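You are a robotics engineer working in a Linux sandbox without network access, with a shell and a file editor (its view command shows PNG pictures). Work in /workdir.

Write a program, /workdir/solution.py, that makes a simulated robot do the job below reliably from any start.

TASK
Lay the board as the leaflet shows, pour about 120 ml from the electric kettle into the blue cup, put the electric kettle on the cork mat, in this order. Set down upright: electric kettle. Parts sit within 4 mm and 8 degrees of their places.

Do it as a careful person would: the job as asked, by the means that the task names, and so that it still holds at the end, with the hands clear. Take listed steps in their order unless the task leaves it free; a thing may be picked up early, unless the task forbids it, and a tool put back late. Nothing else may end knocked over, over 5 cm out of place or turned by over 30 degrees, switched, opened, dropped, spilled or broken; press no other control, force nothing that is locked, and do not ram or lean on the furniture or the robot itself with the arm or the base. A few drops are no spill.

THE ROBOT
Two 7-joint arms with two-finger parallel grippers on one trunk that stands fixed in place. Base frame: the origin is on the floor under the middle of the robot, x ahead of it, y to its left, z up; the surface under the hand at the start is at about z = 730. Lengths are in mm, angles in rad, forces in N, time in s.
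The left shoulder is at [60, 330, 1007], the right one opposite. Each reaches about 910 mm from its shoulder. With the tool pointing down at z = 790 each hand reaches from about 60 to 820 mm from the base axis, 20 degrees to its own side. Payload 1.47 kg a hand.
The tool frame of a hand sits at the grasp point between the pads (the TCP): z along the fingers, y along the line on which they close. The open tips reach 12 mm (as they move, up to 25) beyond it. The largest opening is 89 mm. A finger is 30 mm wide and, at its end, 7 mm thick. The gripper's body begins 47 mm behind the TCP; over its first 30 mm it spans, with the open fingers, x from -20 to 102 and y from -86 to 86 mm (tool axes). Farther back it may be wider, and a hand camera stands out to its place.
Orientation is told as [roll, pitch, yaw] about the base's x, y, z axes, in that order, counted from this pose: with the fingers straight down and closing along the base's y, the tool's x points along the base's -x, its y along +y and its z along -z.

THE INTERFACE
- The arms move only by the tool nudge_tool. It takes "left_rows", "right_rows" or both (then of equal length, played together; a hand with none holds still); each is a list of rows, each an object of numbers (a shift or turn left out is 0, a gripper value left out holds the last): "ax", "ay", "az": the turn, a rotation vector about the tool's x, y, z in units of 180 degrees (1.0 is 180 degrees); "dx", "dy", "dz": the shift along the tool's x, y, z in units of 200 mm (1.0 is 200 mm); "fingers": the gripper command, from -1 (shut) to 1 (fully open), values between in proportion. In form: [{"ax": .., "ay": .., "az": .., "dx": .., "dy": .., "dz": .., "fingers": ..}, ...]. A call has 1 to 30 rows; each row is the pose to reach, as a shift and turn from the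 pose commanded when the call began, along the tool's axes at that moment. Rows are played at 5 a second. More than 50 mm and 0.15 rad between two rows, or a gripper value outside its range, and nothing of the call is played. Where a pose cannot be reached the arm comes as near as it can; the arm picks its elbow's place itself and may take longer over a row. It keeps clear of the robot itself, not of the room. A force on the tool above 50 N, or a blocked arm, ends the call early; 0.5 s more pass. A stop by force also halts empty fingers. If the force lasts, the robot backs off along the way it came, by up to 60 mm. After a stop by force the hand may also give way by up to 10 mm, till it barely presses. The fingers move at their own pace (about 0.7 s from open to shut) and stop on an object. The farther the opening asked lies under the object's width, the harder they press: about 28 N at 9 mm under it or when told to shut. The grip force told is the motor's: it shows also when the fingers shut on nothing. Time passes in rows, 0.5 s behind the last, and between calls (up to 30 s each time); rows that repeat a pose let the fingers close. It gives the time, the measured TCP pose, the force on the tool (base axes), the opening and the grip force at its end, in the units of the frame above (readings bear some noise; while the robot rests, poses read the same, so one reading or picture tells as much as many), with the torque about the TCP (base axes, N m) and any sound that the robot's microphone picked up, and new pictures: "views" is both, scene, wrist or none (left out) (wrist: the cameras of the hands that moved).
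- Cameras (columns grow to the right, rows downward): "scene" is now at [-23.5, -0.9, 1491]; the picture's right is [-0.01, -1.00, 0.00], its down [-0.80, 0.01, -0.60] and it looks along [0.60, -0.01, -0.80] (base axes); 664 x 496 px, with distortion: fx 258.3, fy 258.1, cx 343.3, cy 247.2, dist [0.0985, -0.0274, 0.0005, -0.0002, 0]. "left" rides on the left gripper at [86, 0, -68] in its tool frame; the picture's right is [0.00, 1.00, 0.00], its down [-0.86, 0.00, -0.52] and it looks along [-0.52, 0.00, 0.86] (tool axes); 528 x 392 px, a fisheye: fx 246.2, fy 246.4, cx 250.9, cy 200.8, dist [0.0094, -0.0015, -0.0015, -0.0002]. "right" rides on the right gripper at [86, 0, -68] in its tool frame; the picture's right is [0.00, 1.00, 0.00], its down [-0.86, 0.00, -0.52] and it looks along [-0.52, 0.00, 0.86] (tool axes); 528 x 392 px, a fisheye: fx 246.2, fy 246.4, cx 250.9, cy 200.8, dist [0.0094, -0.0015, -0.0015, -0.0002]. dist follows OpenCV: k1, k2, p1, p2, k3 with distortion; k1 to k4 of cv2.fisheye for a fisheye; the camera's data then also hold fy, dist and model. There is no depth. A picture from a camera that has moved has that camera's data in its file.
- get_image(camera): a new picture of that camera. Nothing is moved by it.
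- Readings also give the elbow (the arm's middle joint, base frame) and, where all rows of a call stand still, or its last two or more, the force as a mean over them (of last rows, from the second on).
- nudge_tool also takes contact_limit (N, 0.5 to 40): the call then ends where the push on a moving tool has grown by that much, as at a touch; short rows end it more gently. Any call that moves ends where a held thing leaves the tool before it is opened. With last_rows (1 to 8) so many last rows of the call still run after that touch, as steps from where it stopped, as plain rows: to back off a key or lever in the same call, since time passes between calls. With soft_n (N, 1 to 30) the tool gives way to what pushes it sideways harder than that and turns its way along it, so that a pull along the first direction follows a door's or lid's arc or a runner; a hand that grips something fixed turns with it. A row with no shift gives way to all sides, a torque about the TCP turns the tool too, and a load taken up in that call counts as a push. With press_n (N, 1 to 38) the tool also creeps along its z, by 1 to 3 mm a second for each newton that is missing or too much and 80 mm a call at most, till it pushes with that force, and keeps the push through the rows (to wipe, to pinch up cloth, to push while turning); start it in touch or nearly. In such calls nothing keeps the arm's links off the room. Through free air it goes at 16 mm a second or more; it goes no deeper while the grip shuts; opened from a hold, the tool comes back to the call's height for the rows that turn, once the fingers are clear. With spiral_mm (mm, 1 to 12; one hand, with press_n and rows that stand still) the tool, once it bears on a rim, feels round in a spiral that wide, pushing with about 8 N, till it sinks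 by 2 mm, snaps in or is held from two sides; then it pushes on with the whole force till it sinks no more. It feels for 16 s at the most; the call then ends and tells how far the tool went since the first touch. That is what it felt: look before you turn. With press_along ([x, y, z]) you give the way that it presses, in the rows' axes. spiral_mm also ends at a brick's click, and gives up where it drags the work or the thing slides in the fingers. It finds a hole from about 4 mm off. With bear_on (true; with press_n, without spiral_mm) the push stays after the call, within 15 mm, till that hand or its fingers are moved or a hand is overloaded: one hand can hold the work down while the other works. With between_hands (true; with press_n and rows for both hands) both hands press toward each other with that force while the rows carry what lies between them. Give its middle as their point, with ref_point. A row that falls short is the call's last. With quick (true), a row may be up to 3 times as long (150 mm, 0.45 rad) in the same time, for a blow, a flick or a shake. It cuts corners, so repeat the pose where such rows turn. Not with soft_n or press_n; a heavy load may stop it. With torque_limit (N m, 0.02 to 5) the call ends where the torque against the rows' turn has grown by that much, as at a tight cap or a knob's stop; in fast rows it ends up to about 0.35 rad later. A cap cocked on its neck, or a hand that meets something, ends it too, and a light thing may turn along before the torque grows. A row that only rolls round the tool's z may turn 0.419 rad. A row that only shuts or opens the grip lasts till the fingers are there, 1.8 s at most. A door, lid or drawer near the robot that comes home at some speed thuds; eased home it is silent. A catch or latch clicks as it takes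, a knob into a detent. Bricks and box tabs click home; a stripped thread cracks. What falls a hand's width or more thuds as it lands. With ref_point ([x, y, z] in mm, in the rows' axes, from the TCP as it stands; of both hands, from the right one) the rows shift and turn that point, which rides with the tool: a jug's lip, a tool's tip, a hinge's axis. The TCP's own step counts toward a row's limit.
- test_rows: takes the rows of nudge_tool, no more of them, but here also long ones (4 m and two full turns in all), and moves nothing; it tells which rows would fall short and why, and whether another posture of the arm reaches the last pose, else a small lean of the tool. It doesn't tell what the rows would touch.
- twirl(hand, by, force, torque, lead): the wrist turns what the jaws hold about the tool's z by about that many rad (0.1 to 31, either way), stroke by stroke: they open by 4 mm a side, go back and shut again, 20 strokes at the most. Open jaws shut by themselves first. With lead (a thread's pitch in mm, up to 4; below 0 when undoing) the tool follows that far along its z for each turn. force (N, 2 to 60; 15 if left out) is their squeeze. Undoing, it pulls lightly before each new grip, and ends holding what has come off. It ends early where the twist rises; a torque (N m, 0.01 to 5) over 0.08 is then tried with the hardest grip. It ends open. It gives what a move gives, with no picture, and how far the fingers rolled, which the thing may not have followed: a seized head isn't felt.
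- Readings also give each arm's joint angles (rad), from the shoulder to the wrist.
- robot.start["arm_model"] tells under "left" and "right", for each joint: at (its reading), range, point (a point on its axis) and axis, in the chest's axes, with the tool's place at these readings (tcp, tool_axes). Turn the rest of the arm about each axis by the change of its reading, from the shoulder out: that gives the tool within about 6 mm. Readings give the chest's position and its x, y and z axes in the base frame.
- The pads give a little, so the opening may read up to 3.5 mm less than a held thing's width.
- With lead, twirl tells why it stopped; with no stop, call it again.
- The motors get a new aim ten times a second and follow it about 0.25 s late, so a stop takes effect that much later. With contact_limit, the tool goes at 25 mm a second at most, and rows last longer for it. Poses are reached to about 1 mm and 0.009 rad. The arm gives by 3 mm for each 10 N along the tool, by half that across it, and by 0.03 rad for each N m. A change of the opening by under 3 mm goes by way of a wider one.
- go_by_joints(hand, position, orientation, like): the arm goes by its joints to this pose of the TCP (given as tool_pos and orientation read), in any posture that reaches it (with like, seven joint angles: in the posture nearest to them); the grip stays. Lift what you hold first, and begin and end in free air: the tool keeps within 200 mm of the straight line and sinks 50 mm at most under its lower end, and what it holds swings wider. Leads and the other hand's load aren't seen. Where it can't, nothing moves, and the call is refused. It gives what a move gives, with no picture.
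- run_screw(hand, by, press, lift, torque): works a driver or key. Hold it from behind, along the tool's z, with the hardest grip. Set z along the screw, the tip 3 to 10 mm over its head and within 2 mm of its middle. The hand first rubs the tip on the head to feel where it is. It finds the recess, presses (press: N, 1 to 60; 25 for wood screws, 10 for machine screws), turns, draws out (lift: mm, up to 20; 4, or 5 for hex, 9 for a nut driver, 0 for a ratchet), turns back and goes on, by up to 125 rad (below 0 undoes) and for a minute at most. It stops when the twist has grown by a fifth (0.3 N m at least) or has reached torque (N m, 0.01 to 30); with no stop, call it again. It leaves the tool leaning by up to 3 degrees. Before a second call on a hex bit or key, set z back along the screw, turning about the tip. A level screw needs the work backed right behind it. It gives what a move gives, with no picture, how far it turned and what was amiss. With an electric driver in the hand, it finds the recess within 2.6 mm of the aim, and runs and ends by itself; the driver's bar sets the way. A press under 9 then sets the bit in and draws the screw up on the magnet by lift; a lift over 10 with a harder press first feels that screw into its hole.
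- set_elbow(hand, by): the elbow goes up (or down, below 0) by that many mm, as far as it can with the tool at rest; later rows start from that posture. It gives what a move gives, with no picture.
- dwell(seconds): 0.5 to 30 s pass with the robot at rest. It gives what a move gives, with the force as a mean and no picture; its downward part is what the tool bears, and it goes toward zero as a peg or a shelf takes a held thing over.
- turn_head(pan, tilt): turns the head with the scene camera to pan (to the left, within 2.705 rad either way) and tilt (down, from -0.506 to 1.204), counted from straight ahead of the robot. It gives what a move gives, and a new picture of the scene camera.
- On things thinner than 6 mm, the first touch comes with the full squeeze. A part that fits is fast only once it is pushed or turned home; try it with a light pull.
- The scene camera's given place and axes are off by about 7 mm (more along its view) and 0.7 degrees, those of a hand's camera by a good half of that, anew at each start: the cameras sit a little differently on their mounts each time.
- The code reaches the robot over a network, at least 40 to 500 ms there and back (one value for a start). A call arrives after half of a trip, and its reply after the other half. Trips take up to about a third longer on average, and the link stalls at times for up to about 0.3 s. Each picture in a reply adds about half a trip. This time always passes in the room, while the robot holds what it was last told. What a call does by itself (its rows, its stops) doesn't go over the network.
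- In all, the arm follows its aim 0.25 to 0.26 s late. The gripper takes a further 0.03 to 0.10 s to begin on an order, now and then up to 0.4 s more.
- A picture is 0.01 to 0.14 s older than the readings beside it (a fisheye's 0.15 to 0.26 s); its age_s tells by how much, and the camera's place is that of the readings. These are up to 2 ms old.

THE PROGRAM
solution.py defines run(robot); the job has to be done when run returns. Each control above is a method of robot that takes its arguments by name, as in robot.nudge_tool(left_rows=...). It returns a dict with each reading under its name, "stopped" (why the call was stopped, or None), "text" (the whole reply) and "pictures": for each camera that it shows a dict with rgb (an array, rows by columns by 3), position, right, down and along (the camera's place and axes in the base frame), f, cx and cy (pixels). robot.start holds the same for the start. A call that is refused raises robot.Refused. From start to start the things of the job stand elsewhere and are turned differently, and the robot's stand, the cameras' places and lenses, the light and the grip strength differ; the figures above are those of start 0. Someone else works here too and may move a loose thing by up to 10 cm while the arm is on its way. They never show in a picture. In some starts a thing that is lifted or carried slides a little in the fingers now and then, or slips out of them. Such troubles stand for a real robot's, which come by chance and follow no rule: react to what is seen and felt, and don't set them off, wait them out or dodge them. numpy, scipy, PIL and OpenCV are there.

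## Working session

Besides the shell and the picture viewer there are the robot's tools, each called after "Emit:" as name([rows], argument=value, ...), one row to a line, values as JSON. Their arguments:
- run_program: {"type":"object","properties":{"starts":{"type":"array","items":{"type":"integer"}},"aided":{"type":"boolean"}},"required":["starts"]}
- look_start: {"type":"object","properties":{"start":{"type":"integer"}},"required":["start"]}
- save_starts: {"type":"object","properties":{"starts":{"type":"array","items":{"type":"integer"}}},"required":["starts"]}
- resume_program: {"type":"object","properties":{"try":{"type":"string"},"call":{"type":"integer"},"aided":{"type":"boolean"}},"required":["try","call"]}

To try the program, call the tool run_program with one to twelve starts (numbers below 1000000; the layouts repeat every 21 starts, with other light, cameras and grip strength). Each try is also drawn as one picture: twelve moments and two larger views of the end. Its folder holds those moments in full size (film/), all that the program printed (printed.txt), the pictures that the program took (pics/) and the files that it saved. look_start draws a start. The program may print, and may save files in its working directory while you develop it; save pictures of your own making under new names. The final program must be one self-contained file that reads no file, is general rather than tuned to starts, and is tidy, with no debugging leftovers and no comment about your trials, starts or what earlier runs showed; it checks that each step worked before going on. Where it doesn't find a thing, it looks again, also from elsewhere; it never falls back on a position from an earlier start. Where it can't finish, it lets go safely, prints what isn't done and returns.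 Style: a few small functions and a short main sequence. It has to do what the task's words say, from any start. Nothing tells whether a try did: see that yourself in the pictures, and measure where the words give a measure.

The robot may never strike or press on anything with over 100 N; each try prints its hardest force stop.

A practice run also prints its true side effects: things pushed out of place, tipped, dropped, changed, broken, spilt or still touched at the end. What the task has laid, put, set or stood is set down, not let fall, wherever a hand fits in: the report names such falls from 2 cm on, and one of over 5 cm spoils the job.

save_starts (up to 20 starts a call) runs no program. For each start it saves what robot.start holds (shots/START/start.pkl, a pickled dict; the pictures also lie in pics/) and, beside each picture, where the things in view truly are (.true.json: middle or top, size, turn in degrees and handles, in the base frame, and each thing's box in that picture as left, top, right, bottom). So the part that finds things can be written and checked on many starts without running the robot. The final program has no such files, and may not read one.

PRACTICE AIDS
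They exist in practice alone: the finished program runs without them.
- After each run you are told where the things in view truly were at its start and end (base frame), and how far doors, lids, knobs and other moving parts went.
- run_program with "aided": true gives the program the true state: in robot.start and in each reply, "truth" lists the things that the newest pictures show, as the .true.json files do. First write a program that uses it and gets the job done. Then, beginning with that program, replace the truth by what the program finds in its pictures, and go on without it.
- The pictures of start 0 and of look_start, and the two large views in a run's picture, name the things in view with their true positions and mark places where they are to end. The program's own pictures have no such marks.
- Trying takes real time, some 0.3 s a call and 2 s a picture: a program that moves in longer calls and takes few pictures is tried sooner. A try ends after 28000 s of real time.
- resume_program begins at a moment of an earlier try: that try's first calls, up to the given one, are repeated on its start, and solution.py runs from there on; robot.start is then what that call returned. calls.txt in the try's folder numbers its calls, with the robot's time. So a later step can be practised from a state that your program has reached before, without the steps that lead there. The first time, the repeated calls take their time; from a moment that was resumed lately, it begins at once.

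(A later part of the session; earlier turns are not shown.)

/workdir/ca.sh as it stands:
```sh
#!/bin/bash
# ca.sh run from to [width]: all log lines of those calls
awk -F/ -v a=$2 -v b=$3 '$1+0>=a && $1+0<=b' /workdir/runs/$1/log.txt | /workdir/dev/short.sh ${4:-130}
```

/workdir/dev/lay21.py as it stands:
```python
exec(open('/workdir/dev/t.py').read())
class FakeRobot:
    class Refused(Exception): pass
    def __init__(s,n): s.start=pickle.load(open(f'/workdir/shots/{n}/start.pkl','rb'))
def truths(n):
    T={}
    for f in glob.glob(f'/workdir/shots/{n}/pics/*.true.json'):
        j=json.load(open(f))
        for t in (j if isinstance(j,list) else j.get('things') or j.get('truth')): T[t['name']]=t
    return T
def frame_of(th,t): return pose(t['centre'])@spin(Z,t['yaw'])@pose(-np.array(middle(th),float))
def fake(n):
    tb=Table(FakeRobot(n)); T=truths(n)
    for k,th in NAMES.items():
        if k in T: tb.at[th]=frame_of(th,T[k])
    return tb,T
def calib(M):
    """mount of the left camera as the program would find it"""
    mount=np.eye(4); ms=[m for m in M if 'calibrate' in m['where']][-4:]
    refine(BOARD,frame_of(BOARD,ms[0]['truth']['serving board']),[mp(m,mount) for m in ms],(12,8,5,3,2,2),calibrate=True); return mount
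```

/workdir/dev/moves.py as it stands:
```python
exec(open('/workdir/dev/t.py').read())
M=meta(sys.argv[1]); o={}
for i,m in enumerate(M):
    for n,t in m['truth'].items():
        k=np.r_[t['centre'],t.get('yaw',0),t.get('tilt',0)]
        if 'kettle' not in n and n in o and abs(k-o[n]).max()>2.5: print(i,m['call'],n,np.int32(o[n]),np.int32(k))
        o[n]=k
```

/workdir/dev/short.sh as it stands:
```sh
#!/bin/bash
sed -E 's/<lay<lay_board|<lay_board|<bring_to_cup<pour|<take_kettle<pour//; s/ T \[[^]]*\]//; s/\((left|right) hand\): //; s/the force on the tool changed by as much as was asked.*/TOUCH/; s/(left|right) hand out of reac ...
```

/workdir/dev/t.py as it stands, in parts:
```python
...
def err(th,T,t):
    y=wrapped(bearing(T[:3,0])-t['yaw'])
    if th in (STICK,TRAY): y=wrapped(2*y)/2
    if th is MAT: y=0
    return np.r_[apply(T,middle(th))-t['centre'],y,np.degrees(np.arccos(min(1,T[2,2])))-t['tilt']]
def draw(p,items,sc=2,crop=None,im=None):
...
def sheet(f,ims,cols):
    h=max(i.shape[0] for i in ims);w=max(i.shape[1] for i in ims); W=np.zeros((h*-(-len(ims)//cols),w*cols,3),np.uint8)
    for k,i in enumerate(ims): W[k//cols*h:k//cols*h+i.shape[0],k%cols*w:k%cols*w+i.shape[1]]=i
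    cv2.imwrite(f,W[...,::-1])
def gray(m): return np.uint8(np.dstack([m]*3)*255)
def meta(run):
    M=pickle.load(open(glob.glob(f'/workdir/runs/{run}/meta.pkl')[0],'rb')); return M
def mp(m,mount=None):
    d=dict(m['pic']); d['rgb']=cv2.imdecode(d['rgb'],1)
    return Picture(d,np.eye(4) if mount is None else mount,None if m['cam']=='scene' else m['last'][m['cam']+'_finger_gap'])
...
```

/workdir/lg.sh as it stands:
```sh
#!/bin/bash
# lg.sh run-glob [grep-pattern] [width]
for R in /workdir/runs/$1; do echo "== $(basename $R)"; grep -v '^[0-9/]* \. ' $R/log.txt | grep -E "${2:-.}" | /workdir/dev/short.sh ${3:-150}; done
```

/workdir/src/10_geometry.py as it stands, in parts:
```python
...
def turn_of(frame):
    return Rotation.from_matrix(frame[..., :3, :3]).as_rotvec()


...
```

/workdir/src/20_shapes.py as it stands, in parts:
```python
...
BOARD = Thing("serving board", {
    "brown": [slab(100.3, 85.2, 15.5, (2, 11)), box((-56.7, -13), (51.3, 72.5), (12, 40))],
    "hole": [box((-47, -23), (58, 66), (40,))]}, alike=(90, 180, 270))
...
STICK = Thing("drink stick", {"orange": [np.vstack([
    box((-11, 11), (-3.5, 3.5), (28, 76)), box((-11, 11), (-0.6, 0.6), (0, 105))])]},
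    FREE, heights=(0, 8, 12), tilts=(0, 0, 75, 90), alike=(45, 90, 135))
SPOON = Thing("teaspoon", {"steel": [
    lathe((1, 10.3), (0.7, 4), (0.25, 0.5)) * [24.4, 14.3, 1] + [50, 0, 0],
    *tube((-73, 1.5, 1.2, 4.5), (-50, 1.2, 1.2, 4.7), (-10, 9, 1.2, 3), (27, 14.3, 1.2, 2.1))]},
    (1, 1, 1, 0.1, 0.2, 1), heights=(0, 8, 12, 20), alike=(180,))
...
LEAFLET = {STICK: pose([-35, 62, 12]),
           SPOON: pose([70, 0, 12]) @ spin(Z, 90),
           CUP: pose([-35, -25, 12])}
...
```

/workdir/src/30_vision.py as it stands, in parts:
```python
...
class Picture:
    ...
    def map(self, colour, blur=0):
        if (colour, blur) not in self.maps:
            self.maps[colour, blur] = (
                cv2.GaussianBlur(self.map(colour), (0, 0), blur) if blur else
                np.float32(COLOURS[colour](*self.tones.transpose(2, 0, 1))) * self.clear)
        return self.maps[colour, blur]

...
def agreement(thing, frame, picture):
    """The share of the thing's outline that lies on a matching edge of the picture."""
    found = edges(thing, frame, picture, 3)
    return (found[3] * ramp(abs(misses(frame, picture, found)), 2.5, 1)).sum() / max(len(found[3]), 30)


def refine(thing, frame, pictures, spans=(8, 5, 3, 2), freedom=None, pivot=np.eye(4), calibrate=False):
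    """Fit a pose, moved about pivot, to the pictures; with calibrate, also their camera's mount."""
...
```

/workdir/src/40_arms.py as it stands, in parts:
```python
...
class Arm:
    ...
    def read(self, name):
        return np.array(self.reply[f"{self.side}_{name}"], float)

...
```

Emit:
run_program(starts=[19,12,16,0,3,5], aided=true)

```text
start 19: the program ran to its end; ended at 567 s after 333 calls; force stops 0; side effects: none; picture: runs/019_start19/film.png
truly, at the start (base frame, mm): serving board middle [365.0, -17.0, 750.0], turned -72.0 degrees; drink stick middle [281.0, 303.0, 790.0], turned -99.0 degrees; long teaspoon middle [317.0, 211.0, 757.0], turned -9.0 degrees; blue cup middle [508.0, 331.0, 758.0], turned 73.0 degrees; electric kettle middle [713.0, -418.0, 831.0], turned 108.0 degrees; cork mat middle [393.0, -299.0, 734.0], turned -175.0 degrees; crockery board middle [330.0, 295.0, 748.0], turned -99.0 degrees; cup middle [614.0, -117.0, 767.0], turned -86.0 degrees; saucer middle [613.0, -100.0, 741.0], turned -90.0 degrees; kettle switch middle [695.0, -364.0, 929.0], turned to -0.0 degrees (shut 0.0, open 14.0); silver sachet middle [587.0, 48.0, 733.0]
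truly, at the end (base frame, mm): serving board middle [365.0, -17.0, 750.0], turned -72.0 degrees; drink stick middle [414.0, 35.0, 794.0], turned -72.0 degrees; long teaspoon middle [389.0, -82.0, 749.0], turned 18.0 degrees; blue cup middle [343.0, 20.0, 778.0], turned 47.0 degrees; electric kettle middle [421.0, -325.0, 839.0], turned -45.0 degrees; cork mat middle [392.0, -299.0, 734.0], turned -175.0 degrees; kettle switch middle [461.0, -365.0, 937.0], turned to 0.0 degrees (shut 0.0, open 14.0); kettle lid middle [397.0, -300.0, 932.0], turned to -0.0 degrees (shut 0.0, open 82.0)
truly, parts that move: kettle switch turns from 0 (shut) to 14 (open) degrees: -0 at the start, -0 to -0 on the way, 0 at the end; kettle lid turns from 0 (shut) to 82 (open) degrees: -0 at the start, -0 to -0 on the way, -0 at the end

start 12: the program ran to its end; ended at 549 s after 304 calls; force stops 0; side effects: none; picture: runs/019_start12/film.png
truly, at the start (base frame, mm): serving board middle [448.0, 51.0, 750.0], turned -176.0 degrees; drink stick middle [319.0, 335.0, 790.0], turned -86.0 degrees; long teaspoon middle [374.0, 253.0, 757.0], turned 4.0 degrees; blue cup middle [420.0, 421.0, 774.0], turned 79.0 degrees; electric kettle middle [697.0, -329.0, 831.0], turned 73.0 degrees; cork mat middle [420.0, -311.0, 734.0], turned -79.0 degrees; kettle switch middle [713.0, -275.0, 929.0], turned to -0.0 degrees (shut 0.0, open 14.0); kettle lid middle [686.0, -363.0, 924.0], turned to -0.0 degrees (shut 0.0, open 82.0)
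truly, at the end (base frame, mm): serving board middle [448.0, 51.0, 750.0], turned -176.0 degrees; drink stick middle [488.0, -8.0, 794.0], turned -176.0 degrees; long teaspoon middle [379.0, 46.0, 749.0], turned -86.0 degrees; blue cup middle [466.0, 79.0, 778.0], turned -176.0 degrees; electric kettle middle [448.0, -334.0, 839.0], turned -46.0 degrees; cork mat middle [420.0, -310.0, 734.0], turned -79.0 degrees; kettle switch middle [487.0, -375.0, 937.0], turned to 0.0 degrees (shut 0.0, open 14.0); kettle lid middle [423.0, -309.0, 932.0], turned to -0.0 degrees (shut 0.0, open 82.0); crockery board middle [369.0, 338.0, 748.0], turned -86.0 degrees
truly, parts that move: kettle switch turns from 0 (shut) to 14 (open) degrees: -0 at the start, -0 to -0 on the way, 0 at the end; kettle lid turns from 0 (shut) to 82 (open) degrees: -0 at the start, -0 to -0 on the way, -0 at the end

start 16: the program ran to its end; ended at 789 s after 437 calls; force stops 0; side effects: none; picture: runs/019_start16/film.png
truly, at the start (base frame, mm): serving board middle [395.0, 59.0, 750.0], turned -23.0 degrees; drink stick middle [287.0, 322.0, 790.0], turned -94.0 degrees; long teaspoon middle [331.0, 234.0, 757.0], turned -4.0 degrees; blue cup middle [383.0, 413.0, 774.0], turned -33.0 degrees; electric kettle middle [761.0, -254.0, 831.0], turned 76.0 degrees; cork mat middle [478.0, -235.0, 734.0], turned 91.0 degrees; crockery board middle [336.0, 319.0, 748.0], turned -94.0 degrees; cup middle [614.0, -17.0, 767.0], turned -86.0 degrees
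truly, at the end (base frame, mm): serving board middle [396.0, 58.0, 750.0], turned -24.0 degrees; drink stick middle [389.0, 129.0, 794.0], turned -24.0 degrees; long teaspoon middle [459.0, 31.0, 749.0], turned 66.0 degrees; blue cup middle [366.0, 45.0, 778.0], turned -27.0 degrees; electric kettle middle [502.0, -265.0, 839.0], turned -42.0 degrees; cork mat middle [478.0, -235.0, 734.0], turned 91.0 degrees; kettle switch middle [545.0, -303.0, 937.0], turned to 0.0 degrees (shut 0.0, open 14.0); kettle lid middle [477.0, -241.0, 932.0], turned to -0.0 degrees (shut 0.0, open 82.0); crockery board middle [335.0, 319.0, 748.0], turned -94.0 degrees
truly, parts that move: kettle switch turns from 0 (shut) to 14 (open) degrees: -0 at the start, -0 to -0 on the way, 0 at the end; kettle lid turns from 0 (shut) to 82 (open) degrees: -0 at the start, -0 to -0 on the way, -0 at the end

start 0: the program ran to its end; ended at 530 s after 290 calls; force stops 0; side effects: none; picture: runs/019_start0/film.png
truly, at the start (base frame, mm): serving board middle [466.0, -33.0, 750.0], turned 116.0 degrees; drink stick middle [402.0, 264.0, 790.0], turned -101.0 degrees; long teaspoon middle [434.0, 171.0, 757.0], turned -11.0 degrees; blue cup middle [560.0, 329.0, 774.0], turned 48.0 degrees; electric kettle middle [730.0, -495.0, 831.0], turned -6.0 degrees; cork mat middle [467.0, -287.0, 734.0], turned 84.0 degrees; crockery board middle [451.0, 254.0, 748.0], turned -101.0 degrees
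truly, at the end (base frame, mm): serving board middle [465.0, -32.0, 750.0], turned 116.0 degrees; drink stick middle [426.0, -90.0, 794.0], turned 116.0 degrees; long teaspoon middle [435.0, 31.0, 749.0], turned -154.0 degrees; blue cup middle [497.0, -40.0, 778.0], turned 117.0 degrees; electric kettle middle [500.0, -312.0, 839.0], turned -47.0 degrees; cork mat middle [467.0, -286.0, 734.0], turned 84.0 degrees; kettle switch middle [539.0, -354.0, 937.0], turned to 0.0 degrees (shut 0.0, open 14.0); kettle lid middle [476.0, -287.0, 932.0], turned to -0.0 degrees (shut 0.0, open 82.0)
truly, parts that move: kettle lid turns from 0 (shut) to 82 (open) degrees: -0 at the start, -0 to -0 on the way, -0 at the end; kettle switch turns from 0 (shut) to 14 (open) degrees: -0 at the start, -0 to -0 on the way, 0 at the end

start 3: the program ran to its end; ended at 800 s after 475 calls; force stops 0; side effects: none; picture: runs/019_start3/film.png
truly, at the start (base frame, mm): serving board middle [490.0, 9.0, 750.0], turned 99.0 degrees; drink stick middle [379.0, 293.0, 790.0], turned -77.0 degrees; long teaspoon middle [446.0, 221.0, 757.0], turned 13.0 degrees; blue cup middle [604.0, 304.0, 766.0], turned 57.0 degrees; electric kettle middle [791.0, -350.0, 831.0], turned 105.0 degrees; cork mat middle [452.0, -306.0, 734.0], turned 151.0 degrees; crockery board middle [427.0, 304.0, 748.0], turned -77.0 degrees
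truly, at the end (base frame, mm): serving board middle [489.0, 11.0, 750.0], turned 99.0 degrees; drink stick middle [433.0, -33.0, 794.0], turned 99.0 degrees; long teaspoon middle [479.0, 81.0, 749.0], turned -172.0 degrees; blue cup middle [516.0, -5.0, 778.0], turned 98.0 degrees; electric kettle middle [478.0, -334.0, 839.0], turned -44.0 degrees; cork mat middle [452.0, -306.0, 734.0], turned 151.0 degrees; kettle lid middle [453.0, -310.0, 932.0], turned to -0.0 degrees (shut 0.0, open 82.0); kettle switch middle [519.0, -373.0, 937.0], turned to 0.0 degrees (shut 0.0, open 14.0)
truly, parts that move: kettle switch turns from 0 (shut) to 14 (open) degrees: -0 at the start, -0 to -0 on the way, 0 at the end; kettle lid turns from 0 (shut) to 82 (open) degrees: -0 at the start, -0 to -0 on the way, -0 at the end

start 5: the program ran to its end; ended at 914 s after 558 calls; force stops 0; side effects: none; picture: runs/019_start5/film.png
truly, at the start (base frame, mm): serving board middle [399.0, -81.0, 750.0], turned 167.0 degrees; drink stick middle [279.0, 231.0, 790.0], turned -74.0 degrees; long teaspoon middle [351.0, 163.0, 757.0], turned 16.0 degrees; blue cup middle [359.0, 324.0, 774.0], turned 148.0 degrees; electric kettle middle [769.0, -395.0, 831.0], turned -101.0 degrees; cork mat middle [461.0, -377.0, 734.0], turned 22.0 degrees; crockery board middle [327.0, 245.0, 748.0], turned -74.0 degrees; cup middle [614.0, -167.0, 767.0], turned -86.0 degrees
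truly, at the end (base frame, mm): serving board middle [399.0, -99.0, 750.0], turned 163.0 degrees; drink stick middle [415.0, -168.0, 794.0], turned 163.0 degrees; long teaspoon middle [332.0, -79.0, 749.0], turned -107.0 degrees; blue cup middle [427.0, -80.0, 778.0], turned 163.0 degrees; electric kettle middle [489.0, -402.0, 839.0], turned -45.0 degrees; cork mat middle [461.0, -376.0, 734.0], turned 22.0 degrees; kettle lid middle [464.0, -377.0, 932.0], turned to -0.0 degrees (shut 0.0, open 82.0); kettle switch middle [528.0, -443.0, 937.0], turned to 0.0 degrees (shut 0.0, open 14.0)
truly, parts that move: kettle lid turns from 0 (shut) to 82 (open) degrees: -0 at the start, -0 to -0 on the way, -0 at the end; kettle switch turns from 0 (shut) to 14 (open) degrees: 0 at the start, 0 to 0 on the way, 0 at the end
```

```bash
cd /workdir; for r in runs/019_*; do echo $r; cat $r/printed.txt | head -3; done; ./lg.sh '019_*' '=|slid|heading -?[0-9]|seated|left the tool|CRASH|MOVED|REFUSED' 130 | grep -v 'seated? drink' | head -120
```

```text
runs/019_start0
runs/019_start12
runs/019_start16
runs/019_start19
runs/019_start3
runs/019_start5
== 019_start0
34/65 !MOVED crockery board [451.0, 254.0, 748.0] [449.0, 254.0, 748.0] -101.0 -101.0
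37/72 refine drink stick pic 11 q 0.73 [1.5 -1. -1.2 0.4 5.6] has_slid<set_in_place
56/103 seated? teaspoon [-16.7 5.7 -4.6] [17.8 9.6]
81/148 refine teaspoon pic 21 q 0.83 [0. 0.2 1. -0.6 -1.9] has_slid<set_in_place
98/177 seated? teaspoon [1. 0.3 0.2] [1.1 1.2]
98/177 seated? blue cup [0.6 -2. 0.3] [2.1 1.8]
123/227 refine blue cup pic 31 q 0.82 [-0.1 0.5 1. -0.5 0.3] has_slid<set_in_place
137/255 seated? teaspoon [0.6 0.4 0.1] [0.7 2.5]
137/255 seated? blue cup [-0.1 -1.2 0.7] [1.2 0.8]
184/355 heading -60
257/451 =water [124, 125, 125]
287/521 seated? teaspoon [0.8 0.3 0.2] [0.9 2.1]
287/521 seated? blue cup [-0.3 -1.1 0.2] [1.1 0.7]
290/530 =FINAL [-1.4 -0.6 0.5 0. 0.] [-0.7 -0.1 0.3 0. -5.] [-0.8 1. 0. -1. 0.] kettle [8.1 0.7 7.5] 0
290/530 =real time 944 cpu 76
== 019_start12
37/74 refine drink stick pic 10 q 0.50 [-6.8 0.4 -21.9 0. 3.4] has_slid<set_in_place
55/104 seated? teaspoon [-14.7 -6.1 -7.9] [16.3 6.4]
78/146 refine teaspoon pic 20 q 0.84 [-0.9 -0.5 11.2 0.9 15.5] has_slid<set_in_place
78/146 slid teaspoon [0.2 0.1 0.2 0.9 0.1] [-0.9 -0.5 11.2 0.9 15.5]
81/150 refine teaspoon pic 21 q 0.71 [-0.2 0.4 8. -0.2 -5.3] has_slid<set_in_place
81/150 slid teaspoon [-1.6 2.4 11.9 -0.2 -7.7] [-0.2 0.4 8. -0.2 -5.3]
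84/154 refine teaspoon pic 22 q 0.74 [-0.3 1.3 10.6 0. -7.8] has_slid<set_in_place
101/182 seated? teaspoon [0.4 -0.3 1.9] [0.9 0.9]
101/182 seated? blue cup [-1.5 1.6 10.3] [4.7 5.4]
124/230 refine blue cup pic 32 q 0.86 [0.6 -0. 1.9 0.1 1.1] has_slid<set_in_place
140/258 seated? teaspoon [0.1 -0.2 0.8] [0.4 0.9]
140/258 seated? blue cup [-0.4 0.7 0.7] [0.8 0.3]
188/382 heading -50
271/465 =water [127, 126, 126]
301/540 seated? teaspoon [0.4 -0.2 1.7] [0.8 0.6]
301/540 seated? blue cup [-0.3 0.7 0.9] [0.8 0.2]
304/549 =FINAL [-0.8 -0.4 0.5 0. 0.] [-0.8 0.1 0.3 0. 0.] [0.2 -1.7 0. 0. 0.] kettle [2.6 2.3 7.5] 0
304/549 =real time 935 cpu 56
== 019_start16
36/69 refine drink stick pic 10 q 0.61 [-1.3 -0.4 -12.6 -0.3 11.3] has_slid<set_in_place
56/102 seated? teaspoon [-9.2 -9. -0.6] [12.8 0.6]
79/141 refine teaspoon pic 20 q 0.41 [1.9 2.5 25. 2.3 2.2] has_slid<set_in_place
96/173 seated? teaspoon [2.5 -1.6 1.6] [3. 4.9]
121/212 refine teaspoon pic 30 q 0.81 [0.7 1. 19.3 0. 20.8] has_slid<set_in_place
121/212 slid teaspoon [-0.9 -1. 0.2 0. -2.] [0.7 1. 19.3 0. 20.8]
124/216 refine teaspoon pic 31 q 0.47 [0.4 1.1 19.1 -0.2 12.6] has_slid<set_in_place
139/244 seated? teaspoon [2.1 6.5 1.9] [6.9 1.2]
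162/282 refine teaspoon pic 41 q 0.80 [1.1 2. 18.7 -0.2 20.9] has_slid<set_in_place
162/282 slid teaspoon [0.4 0.4 0.5 -0.1 -1.8] [1.1 2. 18.7 -0.2 20.9]
165/286 refine teaspoon pic 42 q 0.53 [-1.3 -6. 22.4 0. -2.1] has_slid<set_in_place
180/313 seated? teaspoon [1.5 3.9 1.2] [4.2 0.9]
204/352 refine teaspoon pic 52 q 0.80 [0.8 2.4 19.4 -0.1 22.1] has_slid<set_in_place
219/381 seated? teaspoon [-0.7 0.5 1.8] [1.1 2.]
219/381 seated? blue cup [0. 0. 0.] [0. 0.]
244/430 refine blue cup pic 62 q 0.66 [-0.5 -0.5 4.3 3.2 0.8] has_slid<set_in_place
259/456 seated? teaspoon [-1.3 -0.6 2.2] [1.7 2.]
259/456 seated? blue cup [-0.8 2.5 2.3] [2.8 3.5]
262/464 !REFUSED go_by_joints it found no way there; nothing moved travel<circle<find
327/607 heading -40
404/708 =water [128, 122, 122]
434/780 seated? teaspoon [-1.1 0.7 3.] [1.8 2.4]
434/780 seated? blue cup [-0.9 2.9 1.7] [3.1 3.7]
437/789 =FINAL [0.2 -0.1 0.5 0. 0.] [0.9 -1.5 0.3 0. 0.] [1.6 -1.7 0. 3. 0.] kettle [-3.1 -5.6 7.5] 0
437/789 =real time 1373 cpu 100
== 019_start19
22/43 !REFUSED go_by_joints it found no way there; nothing moved travel<seize
36/65 refine drink stick pic 10 q 0.80 [0.8 1.6 -6.4 0.3 1.8] has_slid<set_in_place
53/97 seated? teaspoon [-7.1 -7.8 5.9] [10.8 5.3]
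77/137 refine teaspoon pic 20 q 0.77 [0.8 -0.9 7.6 0. 9.7] has_slid<set_in_place
77/137 slid teaspoon [0.4 -0.2 0. 0. -1.9] [0.8 -0.9 7.6 0. 9.7]
80/141 refine teaspoon pic 21 q 0.78 [0.3 -0.5 16.6 0.3 -2.6] has_slid<set_in_place
80/141 slid teaspoon [-1. -0.2 7.9 0.3 -11.9] [0.3 -0.5 16.6 0.3 -2.6]
83/145 refine teaspoon pic 22 q 0.55 [0.3 -1.9 18.5 0.4 -0.6] has_slid<set_in_place
98/172 seated? teaspoon [2.3 2.2 1.6] [3.2 0.9]
122/208 refine teaspoon pic 32 q 0.85 [1.1 -0.8 8.1 0.3 10.4] has_slid<set_in_place
122/208 slid teaspoon [1. 0. -0.2 0.3 -1.] [1.1 -0.8 8.1 0.3 10.4]
125/212 refine teaspoon pic 33 q 0.80 [0.4 -0.5 17. -0. 0.4] has_slid<set_in_place
142/241 seated? teaspoon [2. 0.8 1.3] [2.2 1.8]
142/241 seated? blue cup [0. 0. 0.] [0. 0.]
165/284 refine blue cup pic 43 q 0.82 [1.3 -0.6 0.2 -0. 2.9] has_slid<set_in_place
179/312 seated? teaspoon [2.2 0.7 0.7] [2.3 1.6]
179/312 seated? blue cup [1.6 -0.7 0.8] [1.7 3.2]
225/418 heading -10
300/490 =water [128, 129, 126]
330/562 seated? teaspoon [1.5 1.3 1.7] [2.1 2.6]
330/562 seated? blue cup [1.2 -0.6 1.] [1.4 1.]
333/567 =FINAL [-0.9 0.4 0.5 0. 0.] [-2.4 -1.6 0.3 0. -5.] [-8. -25.7 0. -119. 0.] kettle [3.2 -0.2 7.5] 0
333/567 =real time 918 cpu 58
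== 019_start3
41/76 !MOVED crockery board [427.0, 304.0, 748.0] [423.0, 312.0, 748.0] -77.0 -66.0
46/87 refine drink stick pic 14 q 0.86 [-2.5 6.4 -5.1 -0.1 6.8] has_slid<set_in_place
82/140 seated? teaspoon [1.6 2.9 0.2] [3.3 3.7]
106/184 refine teaspoon pic 24 q 0.76 [-0.2 1.6 2. -2.5 -14.9] has_slid<set_in_place
121/212 seated? teaspoon [0.4 -1.5 -1.7] [1.7 7.7]
144/249 refine teaspoon pic 34 q 0.90 [0.2 1.4 -0.9 -0.3 -5.5] has_slid<set_in_place
159/277 seated? teaspoon [3.7 0.8 0.1] [3.8 1.]
182/314 refine teaspoon pic 44 q 0.93 [0. 1.2 0.1 -0.5 -1.7] has_slid<set_in_place
197/341 seated? teaspoon [4.2 0.1 -1.] [4.3 1.]
222/379 refine teaspoon pic 54 q 0.95 [-0.2 1.8 -0.2 -0.9 -4.7] has_slid<set_in_place
239/408 seated? teaspoon [0.6 0.8 -1.3] [1.2 1.6]
239/408 seated? blue cup [3.6 -6. 4.4] [7.2 4.6]
278/486 refine blue cup pic 69 q 0.92 [2. -0.8 1.4 0.7 0.1] has_slid<set_in_place
294/513 seated? teaspoon [0.2 1.2 -1.9] [1.4 0.7]
294/513 seated? blue cup [-1. -0.5 -1.] [1.2 1.1]
362/652 heading -70
442/719 =water [124, 125, 125]
472/791 seated? teaspoon [0.5 1.3 -2.1] [1.7 0.7]
472/791 seated? blue cup [-1.3 -0.7 -1.1] [1.5 1.3]
475/800 =FINAL [0.2 -0.3 0.5 0. 0.] [-1. -0.9 0.3 1. -5.] [0.8 0.2 0. 1. 0.] kettle [-0.3 -2.6 7.5] 0
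475/800 =real time 1230 cpu 85
== 019_start5
33/70 !MOVED serving board [399.0, -81.0, 750.0] [400.0, -88.0, 750.0] 167.0 166.0
35/71 refine drink stick pic 10 q 0.53 [-11.7 4. 34.3 -0. 11.1] has_slid<set_in_place
100/159 refine drink stick pic 11 q 0.36 [-10.5 3.8 41.3 -1.4 9.3] has_slid<set_in_place
165/247 refine drink stick pic 12 q 0.52 [-1.6 -0.2 40.9 -2.1 -7.2] has_slid<set_in_place
280/410 refine drink stick pic 22 q 0.28 [-1.9 0.9 -0.9 -0.3 4.4] has_slid<set_in_place
299/447 seated? teaspoon [-16.5 -4.7 -6.7] [17.3 5.8]
324/499 refine teaspoon pic 32 q 0.75 [1.1 -0.4 10.3 2.3 -15.6] has_slid<set_in_place
340/532 seated? teaspoon [0.2 1.8 1.2] [1.9 6.4]
363/574 refine teaspoon pic 42 q 0.82 [-0.8 0.8 0.2 0.7 -0.4] has_slid<set_in_place
378/601 seated? teaspoon [-0.5 0.3 0.1] [0.6 2.4]
378/601 seated? blue cup [0. 0. 0.] [0. 0.]
415/677 refine blue cup pic 56 q 0.82 [0.5 -0.1 0.1 0.1 2.5] has_slid<set_in_place
```

```bash
cd /workdir; ./ca.sh 019_start5 19 42 150 | head -40; python3 dev/moves.py 019_start5 | head -12; ./lg.sh 019_start5 '=' 150
```

```text
19/44 . nu l [352. 249.1 916.7] F [-0.5 -0.4 -0.2] g 88.8 0.0 circle<find
20/44 search drink stick pic 7 q 0.73 [0.4 0.2 0.5 0. 0.] find
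20/44 grasp drink stick 8 19.410388873236766 0.0779039431345232 [-0. 0. -1.]
21/47 . nu l [352.3 249.2 949.6] F [0. 0. 0.2] g 88.8 0.1 travel<seize
22/49 . go l [279.5 231.5 950.2] F [0.1 0.6 -0.1] g 88.8 0.1 travel<seize
23/50 . nu l [278.7 231.9 906.1] F [0. -0.3 -0.8] g 88.8 0.0 travel<seize
24/52 . nu l [278.7 231.7 885.9] F [0.4 -0.2 -0.4] g 43.1 0.1 seize
25/52 refine drink stick pic 8 q 0.70 [0.9 -2.9 -1.5 3.1 1.9] seize
26/55 . nu l [281.4 230. 835.5] F [0.1 -0.1 -0.3] g 43.1 0.0 seize
27/55 refine drink stick pic 9 q 0.69 [1.5 -4.7 0.4 2.4 3.6] seize
27/55 settle drink stick pic 9 q 0.72 [0.1 0.2 0.5 1.1 0.] seize
28/57 . nu l [279.2 231. 831.6] F [0.1 0.7 0.7] g 28.3 0.0 seize
29/59 . nu l [278.4 232.2 808.5] F [-0.4 -0.6 -0.1] g 28.3 0.0 seize
30/60 . nu l [279. 230.9 805.6] F [0.2 -0.8 -0.8] g 28.3 0.0 move_exactly<seize
31/61 . nu l [279. 230.9 805.5] F [-0.2 0.5 0.5] g 7.1 27.6 grip<seize
32/63 . nu l [280.2 231.4 848.2] F [0. 0. 0.6] g 6.9 27.9 set_in_place
33/70 !MOVED serving board [399.0, -81.0, 750.0] [400.0, -88.0, 750.0] 167.0 166.0
33/70 . nu l [419.5 -149.2 855.6] F [-0.1 0.9 1.] g 7.2 28.0 carry<set_in_place
34/71 ! nu l [420.7 -149.1 852.2] F [0.1 0.2 0.] g 7.2 28.1 set_in_place row 1 TOUCH
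35/71 inhand drink stick [-6.3 -1.1 41.7 -0. -7.8]
35/71 refine drink stick pic 10 q 0.53 [-11.7 4. 34.3 -0. 11.1] has_slid<set_in_place
35/71 refine serving board pic 10 q 1.00 [0.9 0.8 0. -0.3 0.] track<set_in_place
36/73 ! nu l [421.1 -150.7 852.1] F [0.4 0.3 1.3] g 7.2 27.8 move_exactly<feel_into_slot<set_in_place row 4 TOUCH
37/74 ! nu l [421.1 -150.3 852.1] F [0. -0.2 0.7] g 7.2 27.6 feel_into_slot<set_in_place row 2 TOUCH
38/75 ! nu l [420.4 -151.1 851.9] F [0.1 0.7 1.2] g 7.2 28.0 move_exactly<feel_into_slot<set_in_place row 3 TOUCH
39/77 ! nu l [420.5 -151.1 851.9] F [-0.5 0.3 0.7] g 7.2 27.6 feel_into_slot<set_in_place row 3 TOUCH
40/78 ! nu l [420.3 -151.5 851.8] F [1.4 -0.4 1.2] g 7.5 28.1 move_exactly<feel_into_slot<set_in_place row 3 TOUCH
41/80 ! nu l [420.7 -150.9 852.] F [0.4 -0.5 0.8] g 7.2 28.2 feel_into_slot<set_in_place row 3 TOUCH
42/81 ! nu l [419.6 -152. 851.7] F [-0.7 -0.7 1.3] g 7.8 28.5 move_exactly<feel_into_slot<set_in_place row 4 TOUCH
10 35 serving board [399 -81 750 167   0] [400 -89 750 166   0]
10 35 drink stick [279 231 790 -74   0] [ 427 -148  795  167    8]
11 100 drink stick [ 427 -148  795  167    8] [ 424 -152  795  167   15]
11 100 matt spoon [ 851 -146  802  -41   46] [ 848 -152  805  -35   47]
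12 165 drink stick [ 424 -152  795  167   15] [ 416 -150  794  168   24]
13 251 serving board [400 -93 750 165   0] [399 -99 750 163   0]
13 251 drink stick [ 416 -150  794  168   24] [ 379 -154  774  163   64]
22 280 drink stick [ 379 -154  774  163   64] [ 415 -168  833  163    1]
23 293 drink stick [ 415 -168  833  163    1] [ 415 -168  794  163    0]
32 324 long teaspoon [351 163 757  16   0] [ 332  -76  767 -109   16]
33 334 long teaspoon [ 332  -76  767 -109   16] [ 332  -77  749 -110   13]
42 363 long teaspoon [ 332  -77  749 -110   13] [ 333  -78  770 -108    1]
== 019_start5
525/826 =water [131, 132, 126]
558/914 =FINAL [-0.7 -0.5 0.5 0. 0.] [0.1 0.5 0.3 0. -5.] [-1.6 -0.9 0. 0. 0.] kettle [2.2 -0.2 7.5] 0
558/914 =real time 1314 cpu 63
```

```bash
cd /workdir && ./ca.sh 019_start3 19 50 150 | head -50; python3 dev/moves.py 019_start3 | head -24
```

```text
19/42 . nu l [452.2 310.9 915.8] F [-0.7 0.1 -0.2] g 88.9 0.0 circle<find
20/42 search drink stick pic 7 q 0.48 [-1.2 -1.7 0.5 13.7 0.] find
21/44 . nu l [451.9 310.6 951.] F [-1. -0.5 0.1] g 88.9 0.0 travel<survey<places<find<lay
22/48 . go l [329.7 480.3 1150.1] F [-0.4 0.3 -0.1] g 88.9 0.0 travel<survey<places<find
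23/49 search serving board pic 8 q 0.99 [-5.5 4.4 0. -0.3 0.] survey<places<find
23/49 search crockery board pic 8 q 0.94 [-4.6 1.6 0. -0.4 0.] survey<places<find
24/52 . go l [392. 300.8 949.5] F [-0.5 0.7 0.1] g 88.9 0.1 travel<circle<find
25/53 . nu l [392.2 299.9 907.5] F [-0.7 0.6 0.1] g 88.9 0.0 travel<circle<find
27/57 . nu l [427.7 274.3 905.6] F [-0.1 0.7 -0.2] g 88.9 0.2 circle<find
29/60 . nu l [453.2 311.1 906.1] F [0.1 0.4 0.1] g 88.9 0.1 circle<find
30/60 search drink stick pic 11 q 0.58 [-2.6 -0.5 0.5 12.3 0.] find
30/60 grasp drink stick 8 2.902019824275431 0.1922812964977334 [-0. 0. -1.]
31/63 . nu l [452.3 312.4 949.8] F [0.2 0.3 -0.3] g 88.9 0.1 travel<seize
32/65 . go l [376. 292.4 950.3] F [0. 1.2 0.5] g 88.9 0.0 travel<seize
33/66 . nu l [376.8 293.6 905.3] F [-0.3 0.3 -0.4] g 88.9 0.2 travel<seize
34/67 . nu l [375.7 292.7 886.5] F [0.1 -0.1 0.1] g 42.9 0.0 seize
35/67 refine drink stick pic 12 q 0.60 [1.3 -3.6 9.9 1.7 1.8] seize
36/70 . nu l [377.1 292.6 835.4] F [0.3 0.3 0.1] g 42.9 0.2 seize
37/70 refine drink stick pic 13 q 0.45 [0.8 -4.4 11. 9.9 4.9] seize
37/70 settle drink stick pic 13 q 0.55 [-2.1 -0.6 0.5 12.9 0.] seize
38/72 . nu l [376.4 291.4 830.9] F [0.9 0.2 -0.7] g 27.6 0.0 seize
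39/73 . nu l [377.3 291.9 809.5] F [0.5 -0.5 -0.9] g 27.6 0.0 seize
40/74 . nu l [377.3 292.8 805.9] F [-0.1 -0.1 -0.2] g 27.6 0.0 move_exactly<seize
41/76 !MOVED crockery board [427.0, 304.0, 748.0] [423.0, 312.0, 748.0] -77.0 -66.0
41/76 . nu l [377.3 293. 805.9] F [0.4 0.4 -0.4] g 7.2 22.7 grip<seize
42/78 . nu l [376.5 293.6 848.6] F [-0.1 -0.1 -0.5] g 7.0 23.6 set_in_place
43/84 . nu l [422.6 6.7 854.2] F [0.3 0.1 0.] g 7.0 23.1 carry<set_in_place
44/86 . nu l [426.3 -30.9 855.7] F [-1. -0.5 1.] g 7.0 22.6 carry<set_in_place
45/87 . nu l [428.4 -30.2 850.4] F [0.3 1. -0.5] g 7.0 22.8 set_in_place
46/87 inhand drink stick [0.4 -1.2 -0.1 -0.1 -0.9]
46/87 refine drink stick pic 14 q 0.86 [-2.5 6.4 -5.1 -0.1 6.8] has_slid<set_in_place
46/87 refine serving board pic 14 q 1.00 [-1.6 1.3 0. 0.4 0.] track<set_in_place
47/88 . nu l [434.6 -33.7 839.8] F [0.2 0.6 0.] g 7.0 22.5 move_exactly<feel_into_slot<set_in_place
48/89 . nu l [432.1 -34.6 840.8] F [-0.1 0.2 0.7] g 7.0 23.3 move_exactly<feel_into_slot<set_in_place
49/90 . nu l [433.2 -34.8 840.9] F [0.3 -0.2 0.7] g 7.0 22.7 move_exactly<feel_into_slot<set_in_place
50/92 ! nu l [433.7 -34. 837.6] F [0.9 0.3 1.5] g 7.0 22.6 feel_into_slot<set_in_place row 5 TOUCH
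14 46 drink stick [379 293 790 -77   0] [428 -29 835  99   1]
14 46 long teaspoon [446 221 757  13   0] [461 232 757  25  17]
14 46 crockery board [427 304 748 -77   0] [423 312 748 -66   0]
15 76 drink stick [428 -29 835  99   1] [433 -33 794  99   0]
24 106 long teaspoon [461 232 757  25  17] [ 477   79  771 -169   17]
25 115 long teaspoon [ 477   79  771 -169   17] [ 479   78  749 -169   17]
34 144 long teaspoon [ 479   78  749 -169   17] [ 479   79  773 -171    6]
35 153 long teaspoon [ 479   79  773 -171    6] [ 482   81  749 -171    0]
44 182 long teaspoon [ 482   81  749 -171    0] [ 480   81  771 -171    2]
45 191 long teaspoon [ 480   81  771 -171    2] [ 483   80  749 -171    0]
54 222 long teaspoon [ 483   80  749 -171    0] [ 478   79  771 -171    5]
55 233 long teaspoon [ 478   79  771 -171    5] [ 479   81  749 -172    5]
63 254 blue cup [604 304 766  57   0] [611 240 766  51   0]
69 278 blue cup [611 240 766  51   0] [516  -5 799  98   1]
70 288 blue cup [516  -5 799  98   1] [516  -5 778  98   0]
93 371 matt spoon [951 -96 802 -41  46] [ 948 -102  805  -35   47]
96 377 matt spoon [ 948 -102  805  -35   47] [951 -96 802 -41  46]
97 379 matt spoon [951 -96 802 -41  46] [ 948 -102  805  -35   47]
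130 448 matt spoon [ 948 -102  805  -35   47] [951 -96 802 -41  46]
```

```bash
cd /workdir; cat > /tmp/a.py <<'E'
exec(open('/workdir/dev/lay21.py').read())
M=meta('019_start3'); mount=calib(M)
ims=[];ms=[]
T=frame_of(STICK,M[7]['truth']['drink stick'])
for i in (5,6,7,12,13):
    p=mp(M[i],mount); ims.append(draw(p,[(STICK,T)],3,330)); ms.append(draw(p,[(STICK,T)],3,330,gray(p.map('orange')))); print(agreement(STICK,T,p))
sheet('/tmp/a.png',ims+ms,5)
E
python3 /tmp/a.py; ./lg.sh '019_*' '(search|settle) drink' 90
```

```text
0.3056403044114505
0.5604282175501191
0.6180757150178144
0.6213888760407762
0.5068972705304621
== 019_start0
21/45 search drink stick pic 8 q 0.74 [-0.1 0.1 0.5 -0.2 0.] find
28/56 settle drink stick pic 10 q 0.69 [-0.5 0.1 0.5 2.3 0.] seize
== 019_start12
20/49 search drink stick pic 7 q 0.72 [-0.4 0.4 0.5 -1.3 0.] find
27/59 settle drink stick pic 9 q 0.71 [0. 0.5 0.5 -1.1 0.] seize
== 019_start16
20/46 search drink stick pic 7 q 0.71 [-1. 0.6 0.5 -0.3 0.] find
27/56 settle drink stick pic 9 q 0.70 [-1.1 0.6 0.5 -0.8 0.] seize
== 019_start19
20/41 search drink stick pic 7 q 0.69 [0.3 -0.2 0.5 -0.7 0.] find
28/52 settle drink stick pic 9 q 0.68 [0.6 -0.1 0.5 -1.4 0.] seize
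== 019_start3
20/42 search drink stick pic 7 q 0.48 [-1.2 -1.7 0.5 13.7 0.] find
30/60 search drink stick pic 11 q 0.58 [-2.6 -0.5 0.5 12.3 0.] find
37/70 settle drink stick pic 13 q 0.55 [-2.1 -0.6 0.5 12.9 0.] seize
== 019_start5
20/44 search drink stick pic 7 q 0.73 [0.4 0.2 0.5 0. 0.] find
27/55 settle drink stick pic 9 q 0.72 [0.1 0.2 0.5 1.1 0.] seize
264/385 search drink stick pic 19 q 0.93 [0.2 0.7 1.1 -7.2 -0.2] find
270/395 settle drink stick pic 21 q 0.86 [0.1 0.6 1.4 -3.9 0.5] seize
```

View /tmp/a.png

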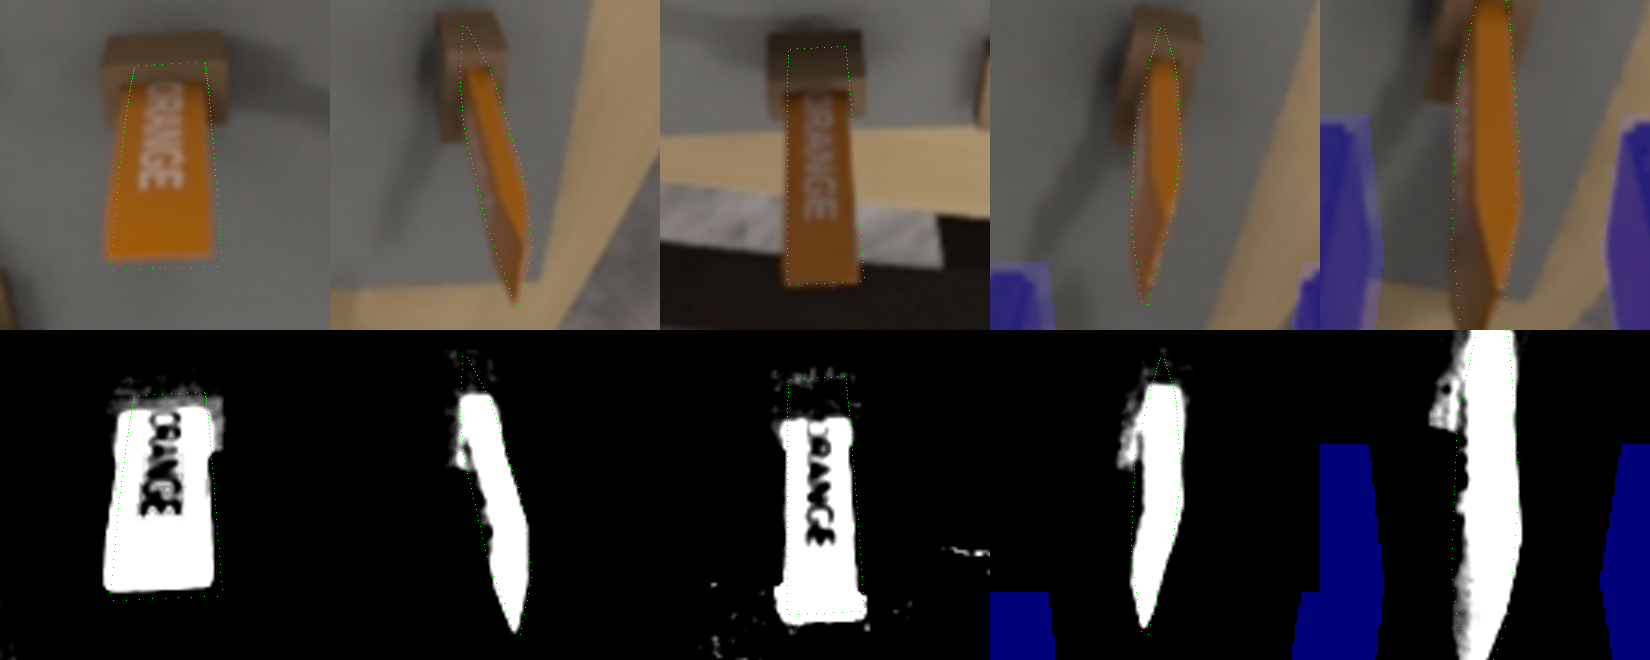

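```bash
cd /workdir && ./ca.sh 019_start3 141 150 150 | head -30;  ./ca.sh 019_start3 180 188 150 | head -30; ./ca.sh 019_start16 77 86 150 | head -30; python3 dev/moves.py 019_start16 | grep teasp
```

```text
141/245 . nu l [472.2 81.2 811.] F [-0.4 -0.6 -0.1] g 7.0 21.9 set_in_place
142/247 . nu l [474. 79.1 814.1] F [-0.5 -0.9 0.4] g 7.0 21.9 carry<set_in_place
143/249 . nu l [473.6 78.3 792.6] F [0.3 0.6 1.3] g 7.0 22.3 set_in_place
144/249 inhand teaspoon [-0.5 0. -1.1 -0.3 -5.9]
144/249 refine teaspoon pic 34 q 0.90 [0.2 1.4 -0.9 -0.3 -5.5] has_slid<set_in_place
144/249 refine serving board pic 34 q 0.74 [3.2 0.3 0. -0.3 0.] track<set_in_place
145/251 . nu l [476.7 79.7 777.7] F [-0.9 -0.8 -0.7] g 7.0 22.6 move_exactly<set_in_place
146/254 . nu l [476.3 80.8 768.9] F [-0.3 -1.1 1.4] g 7.0 22.2 set_in_place
147/255 . nu l [476.6 80.8 767.8] F [0. -0.9 -0.6] g 17.7 0.1 grip<let_go<set_in_place
148/257 . nu l [476.1 80.3 842.7] F [0.4 0.8 -0.6] g 18.2 0.1 let_go<set_in_place
149/259 . nu l [476.3 80.3 950.2] F [-0.5 -0.5 -0.7] g 18.2 0.1 travel<circle<circle_board<first_misplaced<lay
150/263 . go l [500.9 13.2 949.9] F [1. -0.6 -0.3] g 18.2 0.0 travel<circle<circle_board<first_misplaced
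180/312 . nu l [474.3 79.1 815.1] F [0.1 0.7 -0.5] g 7.0 22.4 carry<set_in_place
181/314 . nu l [474. 80. 792.1] F [0.7 -0.2 0.5] g 7.0 22.2 set_in_place
182/314 inhand teaspoon [-1.1 -0.3 0.4 -0.5 -1.8]
182/314 refine teaspoon pic 44 q 0.93 [0. 1.2 0.1 -0.5 -1.7] has_slid<set_in_place
182/314 refine serving board pic 44 q 0.71 [3.3 0.5 0. -0.4 0.] track<set_in_place
183/316 . nu l [476.7 80.2 777.8] F [0.7 0. -0.1] g 7.0 22.4 move_exactly<set_in_place
184/318 ! nu l [476.8 79.4 770.1] F [0.5 -0.3 0.2] g 7.0 22.4 set_in_place row 11 TOUCH
185/320 . nu l [476.8 79.4 770.1] F [0.6 0.1 -1.3] g 18.1 0.0 grip<let_go<set_in_place
186/322 . nu l [478.3 79.9 844.6] F [-0.4 -0.6 -0.2] g 18.1 0.1 let_go<set_in_place
187/324 . nu l [477. 77.9 951.2] F [-0.2 -0.1 -1.] g 18.1 0.0 travel<circle<circle_board<first_misplaced<lay
188/328 . go l [501.4 12.8 949.6] F [-0.5 -1. 0.] g 18.1 0.0 travel<circle<circle_board<first_misplaced
77/140 . nu l [461.6 34.7 813.3] F [0. -0.5 -0.8] g 6.5 27.9 carry<set_in_place
78/141 . nu l [460. 33. 793.5] F [-0.1 0.5 -0.2] g 6.5 27.2 set_in_place
79/141 inhand teaspoon [-1.1 -0.6 3.8 2.2 -16.6]
79/141 refine teaspoon pic 20 q 0.41 [1.9 2.5 25. 2.3 2.2] has_slid<set_in_place
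79/141 refine serving board pic 20 q 0.66 [-1. -0.6 0. -0.8 0.] track<set_in_place
80/144 . nu l [461.1 36.1 779.4] F [-0.3 0.2 -0.2] g 6.5 26.9 move_exactly<set_in_place
81/144 . nu l [462.6 34.8 777.4] F [0. 0.9 0.7] g 6.5 27.0 move_exactly<set_in_place
82/145 . nu l [460.1 34.5 777.1] F [-0.7 -0.1 0.4] g 6.5 27.7 move_exactly<set_in_place
83/148 ! nu l [462. 34.3 771.9] F [0.5 -0.6 0.4] g 6.5 27.3 set_in_place row 9 TOUCH
84/149 . nu l [462.2 33.4 771.9] F [0.4 0.6 0.5] g 17.8 0.1 grip<let_go<set_in_place
85/151 . nu l [463.5 34.1 846.] F [-0.1 0. -0.5] g 17.8 0.1 let_go<set_in_place
86/153 . nu l [461.3 34.8 952.5] F [0.2 -0.9 0.3] g 17.8 0.0 travel<circle<circle_board<first_misplaced<lay
20 79 long teaspoon [330 234 757  -4   0] [459  29 769  64  17]
21 90 long teaspoon [459  29 769  64  17] [462  29 749  63   4]
30 121 long teaspoon [462  29 749  63   4] [459  31 771  66   2]
31 124 long teaspoon [459  31 771  66   2] [462  38 750  66   3]
41 162 long teaspoon [462  37 749  66   5] [459  31 771  66   2]
42 165 long teaspoon [459  31 771  66   2] [460  35 750  66   3]
52 204 long teaspoon [461  34 749  66   5] [460  31 768  66   2]
53 213 long teaspoon [460  31 768  66   2] [459  31 749  66   0]
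```

```bash
cd /workdir && cat > /tmp/a.py <<'E'
exec(open('/workdir/dev/lay21.py').read())
np.set_printoptions(precision=1)
for run in ['019_start3','019_start5','019_start16','019_start19','019_start0','019_start12','018_start11','018_start13','018_start14']:
    M=meta(run); mount=calib(M)
    idx=[i for i,m in enumerate(M) if 'first_misplaced' in m['where'] and m['cam']=='left']; last=None
    for k in range(0,len(idx)-3,4):
        ms=[M[i] for i in idx[k:k+4]]; t=ms[-1]['truth']['long teaspoon']
        if abs(t['centre'][2]-749)>2 or t==last: continue
        if last and t['centre']==last['centre'] and t['tilt']==last['tilt']: continue
        last=t
        ps=[mp(m,mount) for m in ms]
        B=refine(BOARD,frame_of(BOARD,ms[-1]['truth']['serving board']),ps)[0]; seat=B@LEAFLET[SPOON]; out=[]
        for fr in [(1,1,1,.1,.2,1),(1,1,1,1,.2,1),(1,1,0.1,1,0.02,1)]:
            f,q=refine(SPOON,seat,ps,freedom=fr); out.append('%s q%.2f'%(np.degrees(turn_of(inv(seat)@f)),q))
        print(run[4:],t['tilt'],*out,err(SPOON,f,t)[:3])
E
python3 /tmp/a.py | sed -E 's/\[ +/[/g; s/ +/ /g' | head -60
```

```text
start3 17 [7.5 0.5 1.8] q0.80 [14.5 0.3 2.4] q0.82 [14.6 0. 2.5] q0.82 [0.3 0.8 -1.2]
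start3 0 [-0.2 0.3 0.9] q0.84 [-0.8 0.4 0.8] q0.84 [-0.8 0.1 0.9] q0.84 [0.7 -0.1 0.3]
start3 0 [-1.1 0. -0. ] q0.85 [-2.4 0.1 -0.1] q0.85 [-2.2 0.1 -0.1] q0.85 [-0. 0.1 -0.8]
start3 5 [1.5 0.2 -0.4] q0.83 [2.4 0.3 -0.3] q0.84 [2.1 0.1 -0.3] q0.84 [0.6 0. -1.1]
start5 13 [-6. 1. -2.1] q0.76 [-17.4 1.5 -3.2] q0.77 [-16.9 0.3 -3.1] q0.76 [1.3 1.1 1.8]
start5 5 [2.2 -0.3 -0.6] q0.80 [4. -0.5 -0.4] q0.79 [3.5 -0.2 -0.5] q0.80 [0.4 1.6 0.5]
start16 4 [-3.5 0.9 -3.4] q0.91 [-7.5 0.7 -3.7] q0.91 [-8. 0.2 -3.6] q0.91 [-0.1 -0.6 2. ]
start16 5 [1. 0.1 -0.6] q0.87 [2.3 0. -0.5] q0.87 [2.1 0. -0.5] q0.87 [-0.5 -0.3 2.1]
start16 5 [0.8 0.2 -0.4] q0.85 [2. 0.2 -0.3] q0.84 [2.1 0. -0.2] q0.84 [-0.3 0.1 1.5]
start16 0 [-2. 0.3 -0.1] q0.89 [-3.4 0.3 -0.2] q0.89 [-3.4 0.1 -0.1] q0.89 [-0.7 -0.7 2. ]
start19 0 [-0.7 0.5 0.2] q0.95 [-1.4 0.5 0.2] q0.95 [-1.3 0.2 0.2] q0.95 [0.2 -0.3 1.8]
start19 5 [1.8 0.5 -0.3] q0.93 [3.4 0.6 -0.2] q0.93 [3.3 0.2 -0.1] q0.93 [1.1 -0.6 1.4]
start0 5 [0.9 0.1 -0.8] q0.86 [1.6 0. -0.7] q0.86 [1.8 -0. -0.7] q0.86 [1.8 0.7 0.6]
start12 0 [-0.7 0.5 0.2] q0.74 [-1.6 0.5 0.1] q0.74 [-1.2 0.1 0.3] q0.74 [-0.3 0.6 2.1]
start11 0 [-1.4 0.4 -0.4] q0.86 [-2.4 0.4 -0.5] q0.86 [-2.7 0.1 -0.4] q0.86 [-1.1 -0.2 2.4]
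start13 5 [2.6 -1.6 0.5] q0.78 [6. -2. 0.9] q0.78 [4.2 -0.4 0.2] q0.78 [1.3 1. 0.2]
start14 5 [1. 0. 0.2] q0.89 [2.1 -0.1 0.3] q0.89 [2. -0.1 0.3] q0.89 [1.5 0.2 0.7]
```

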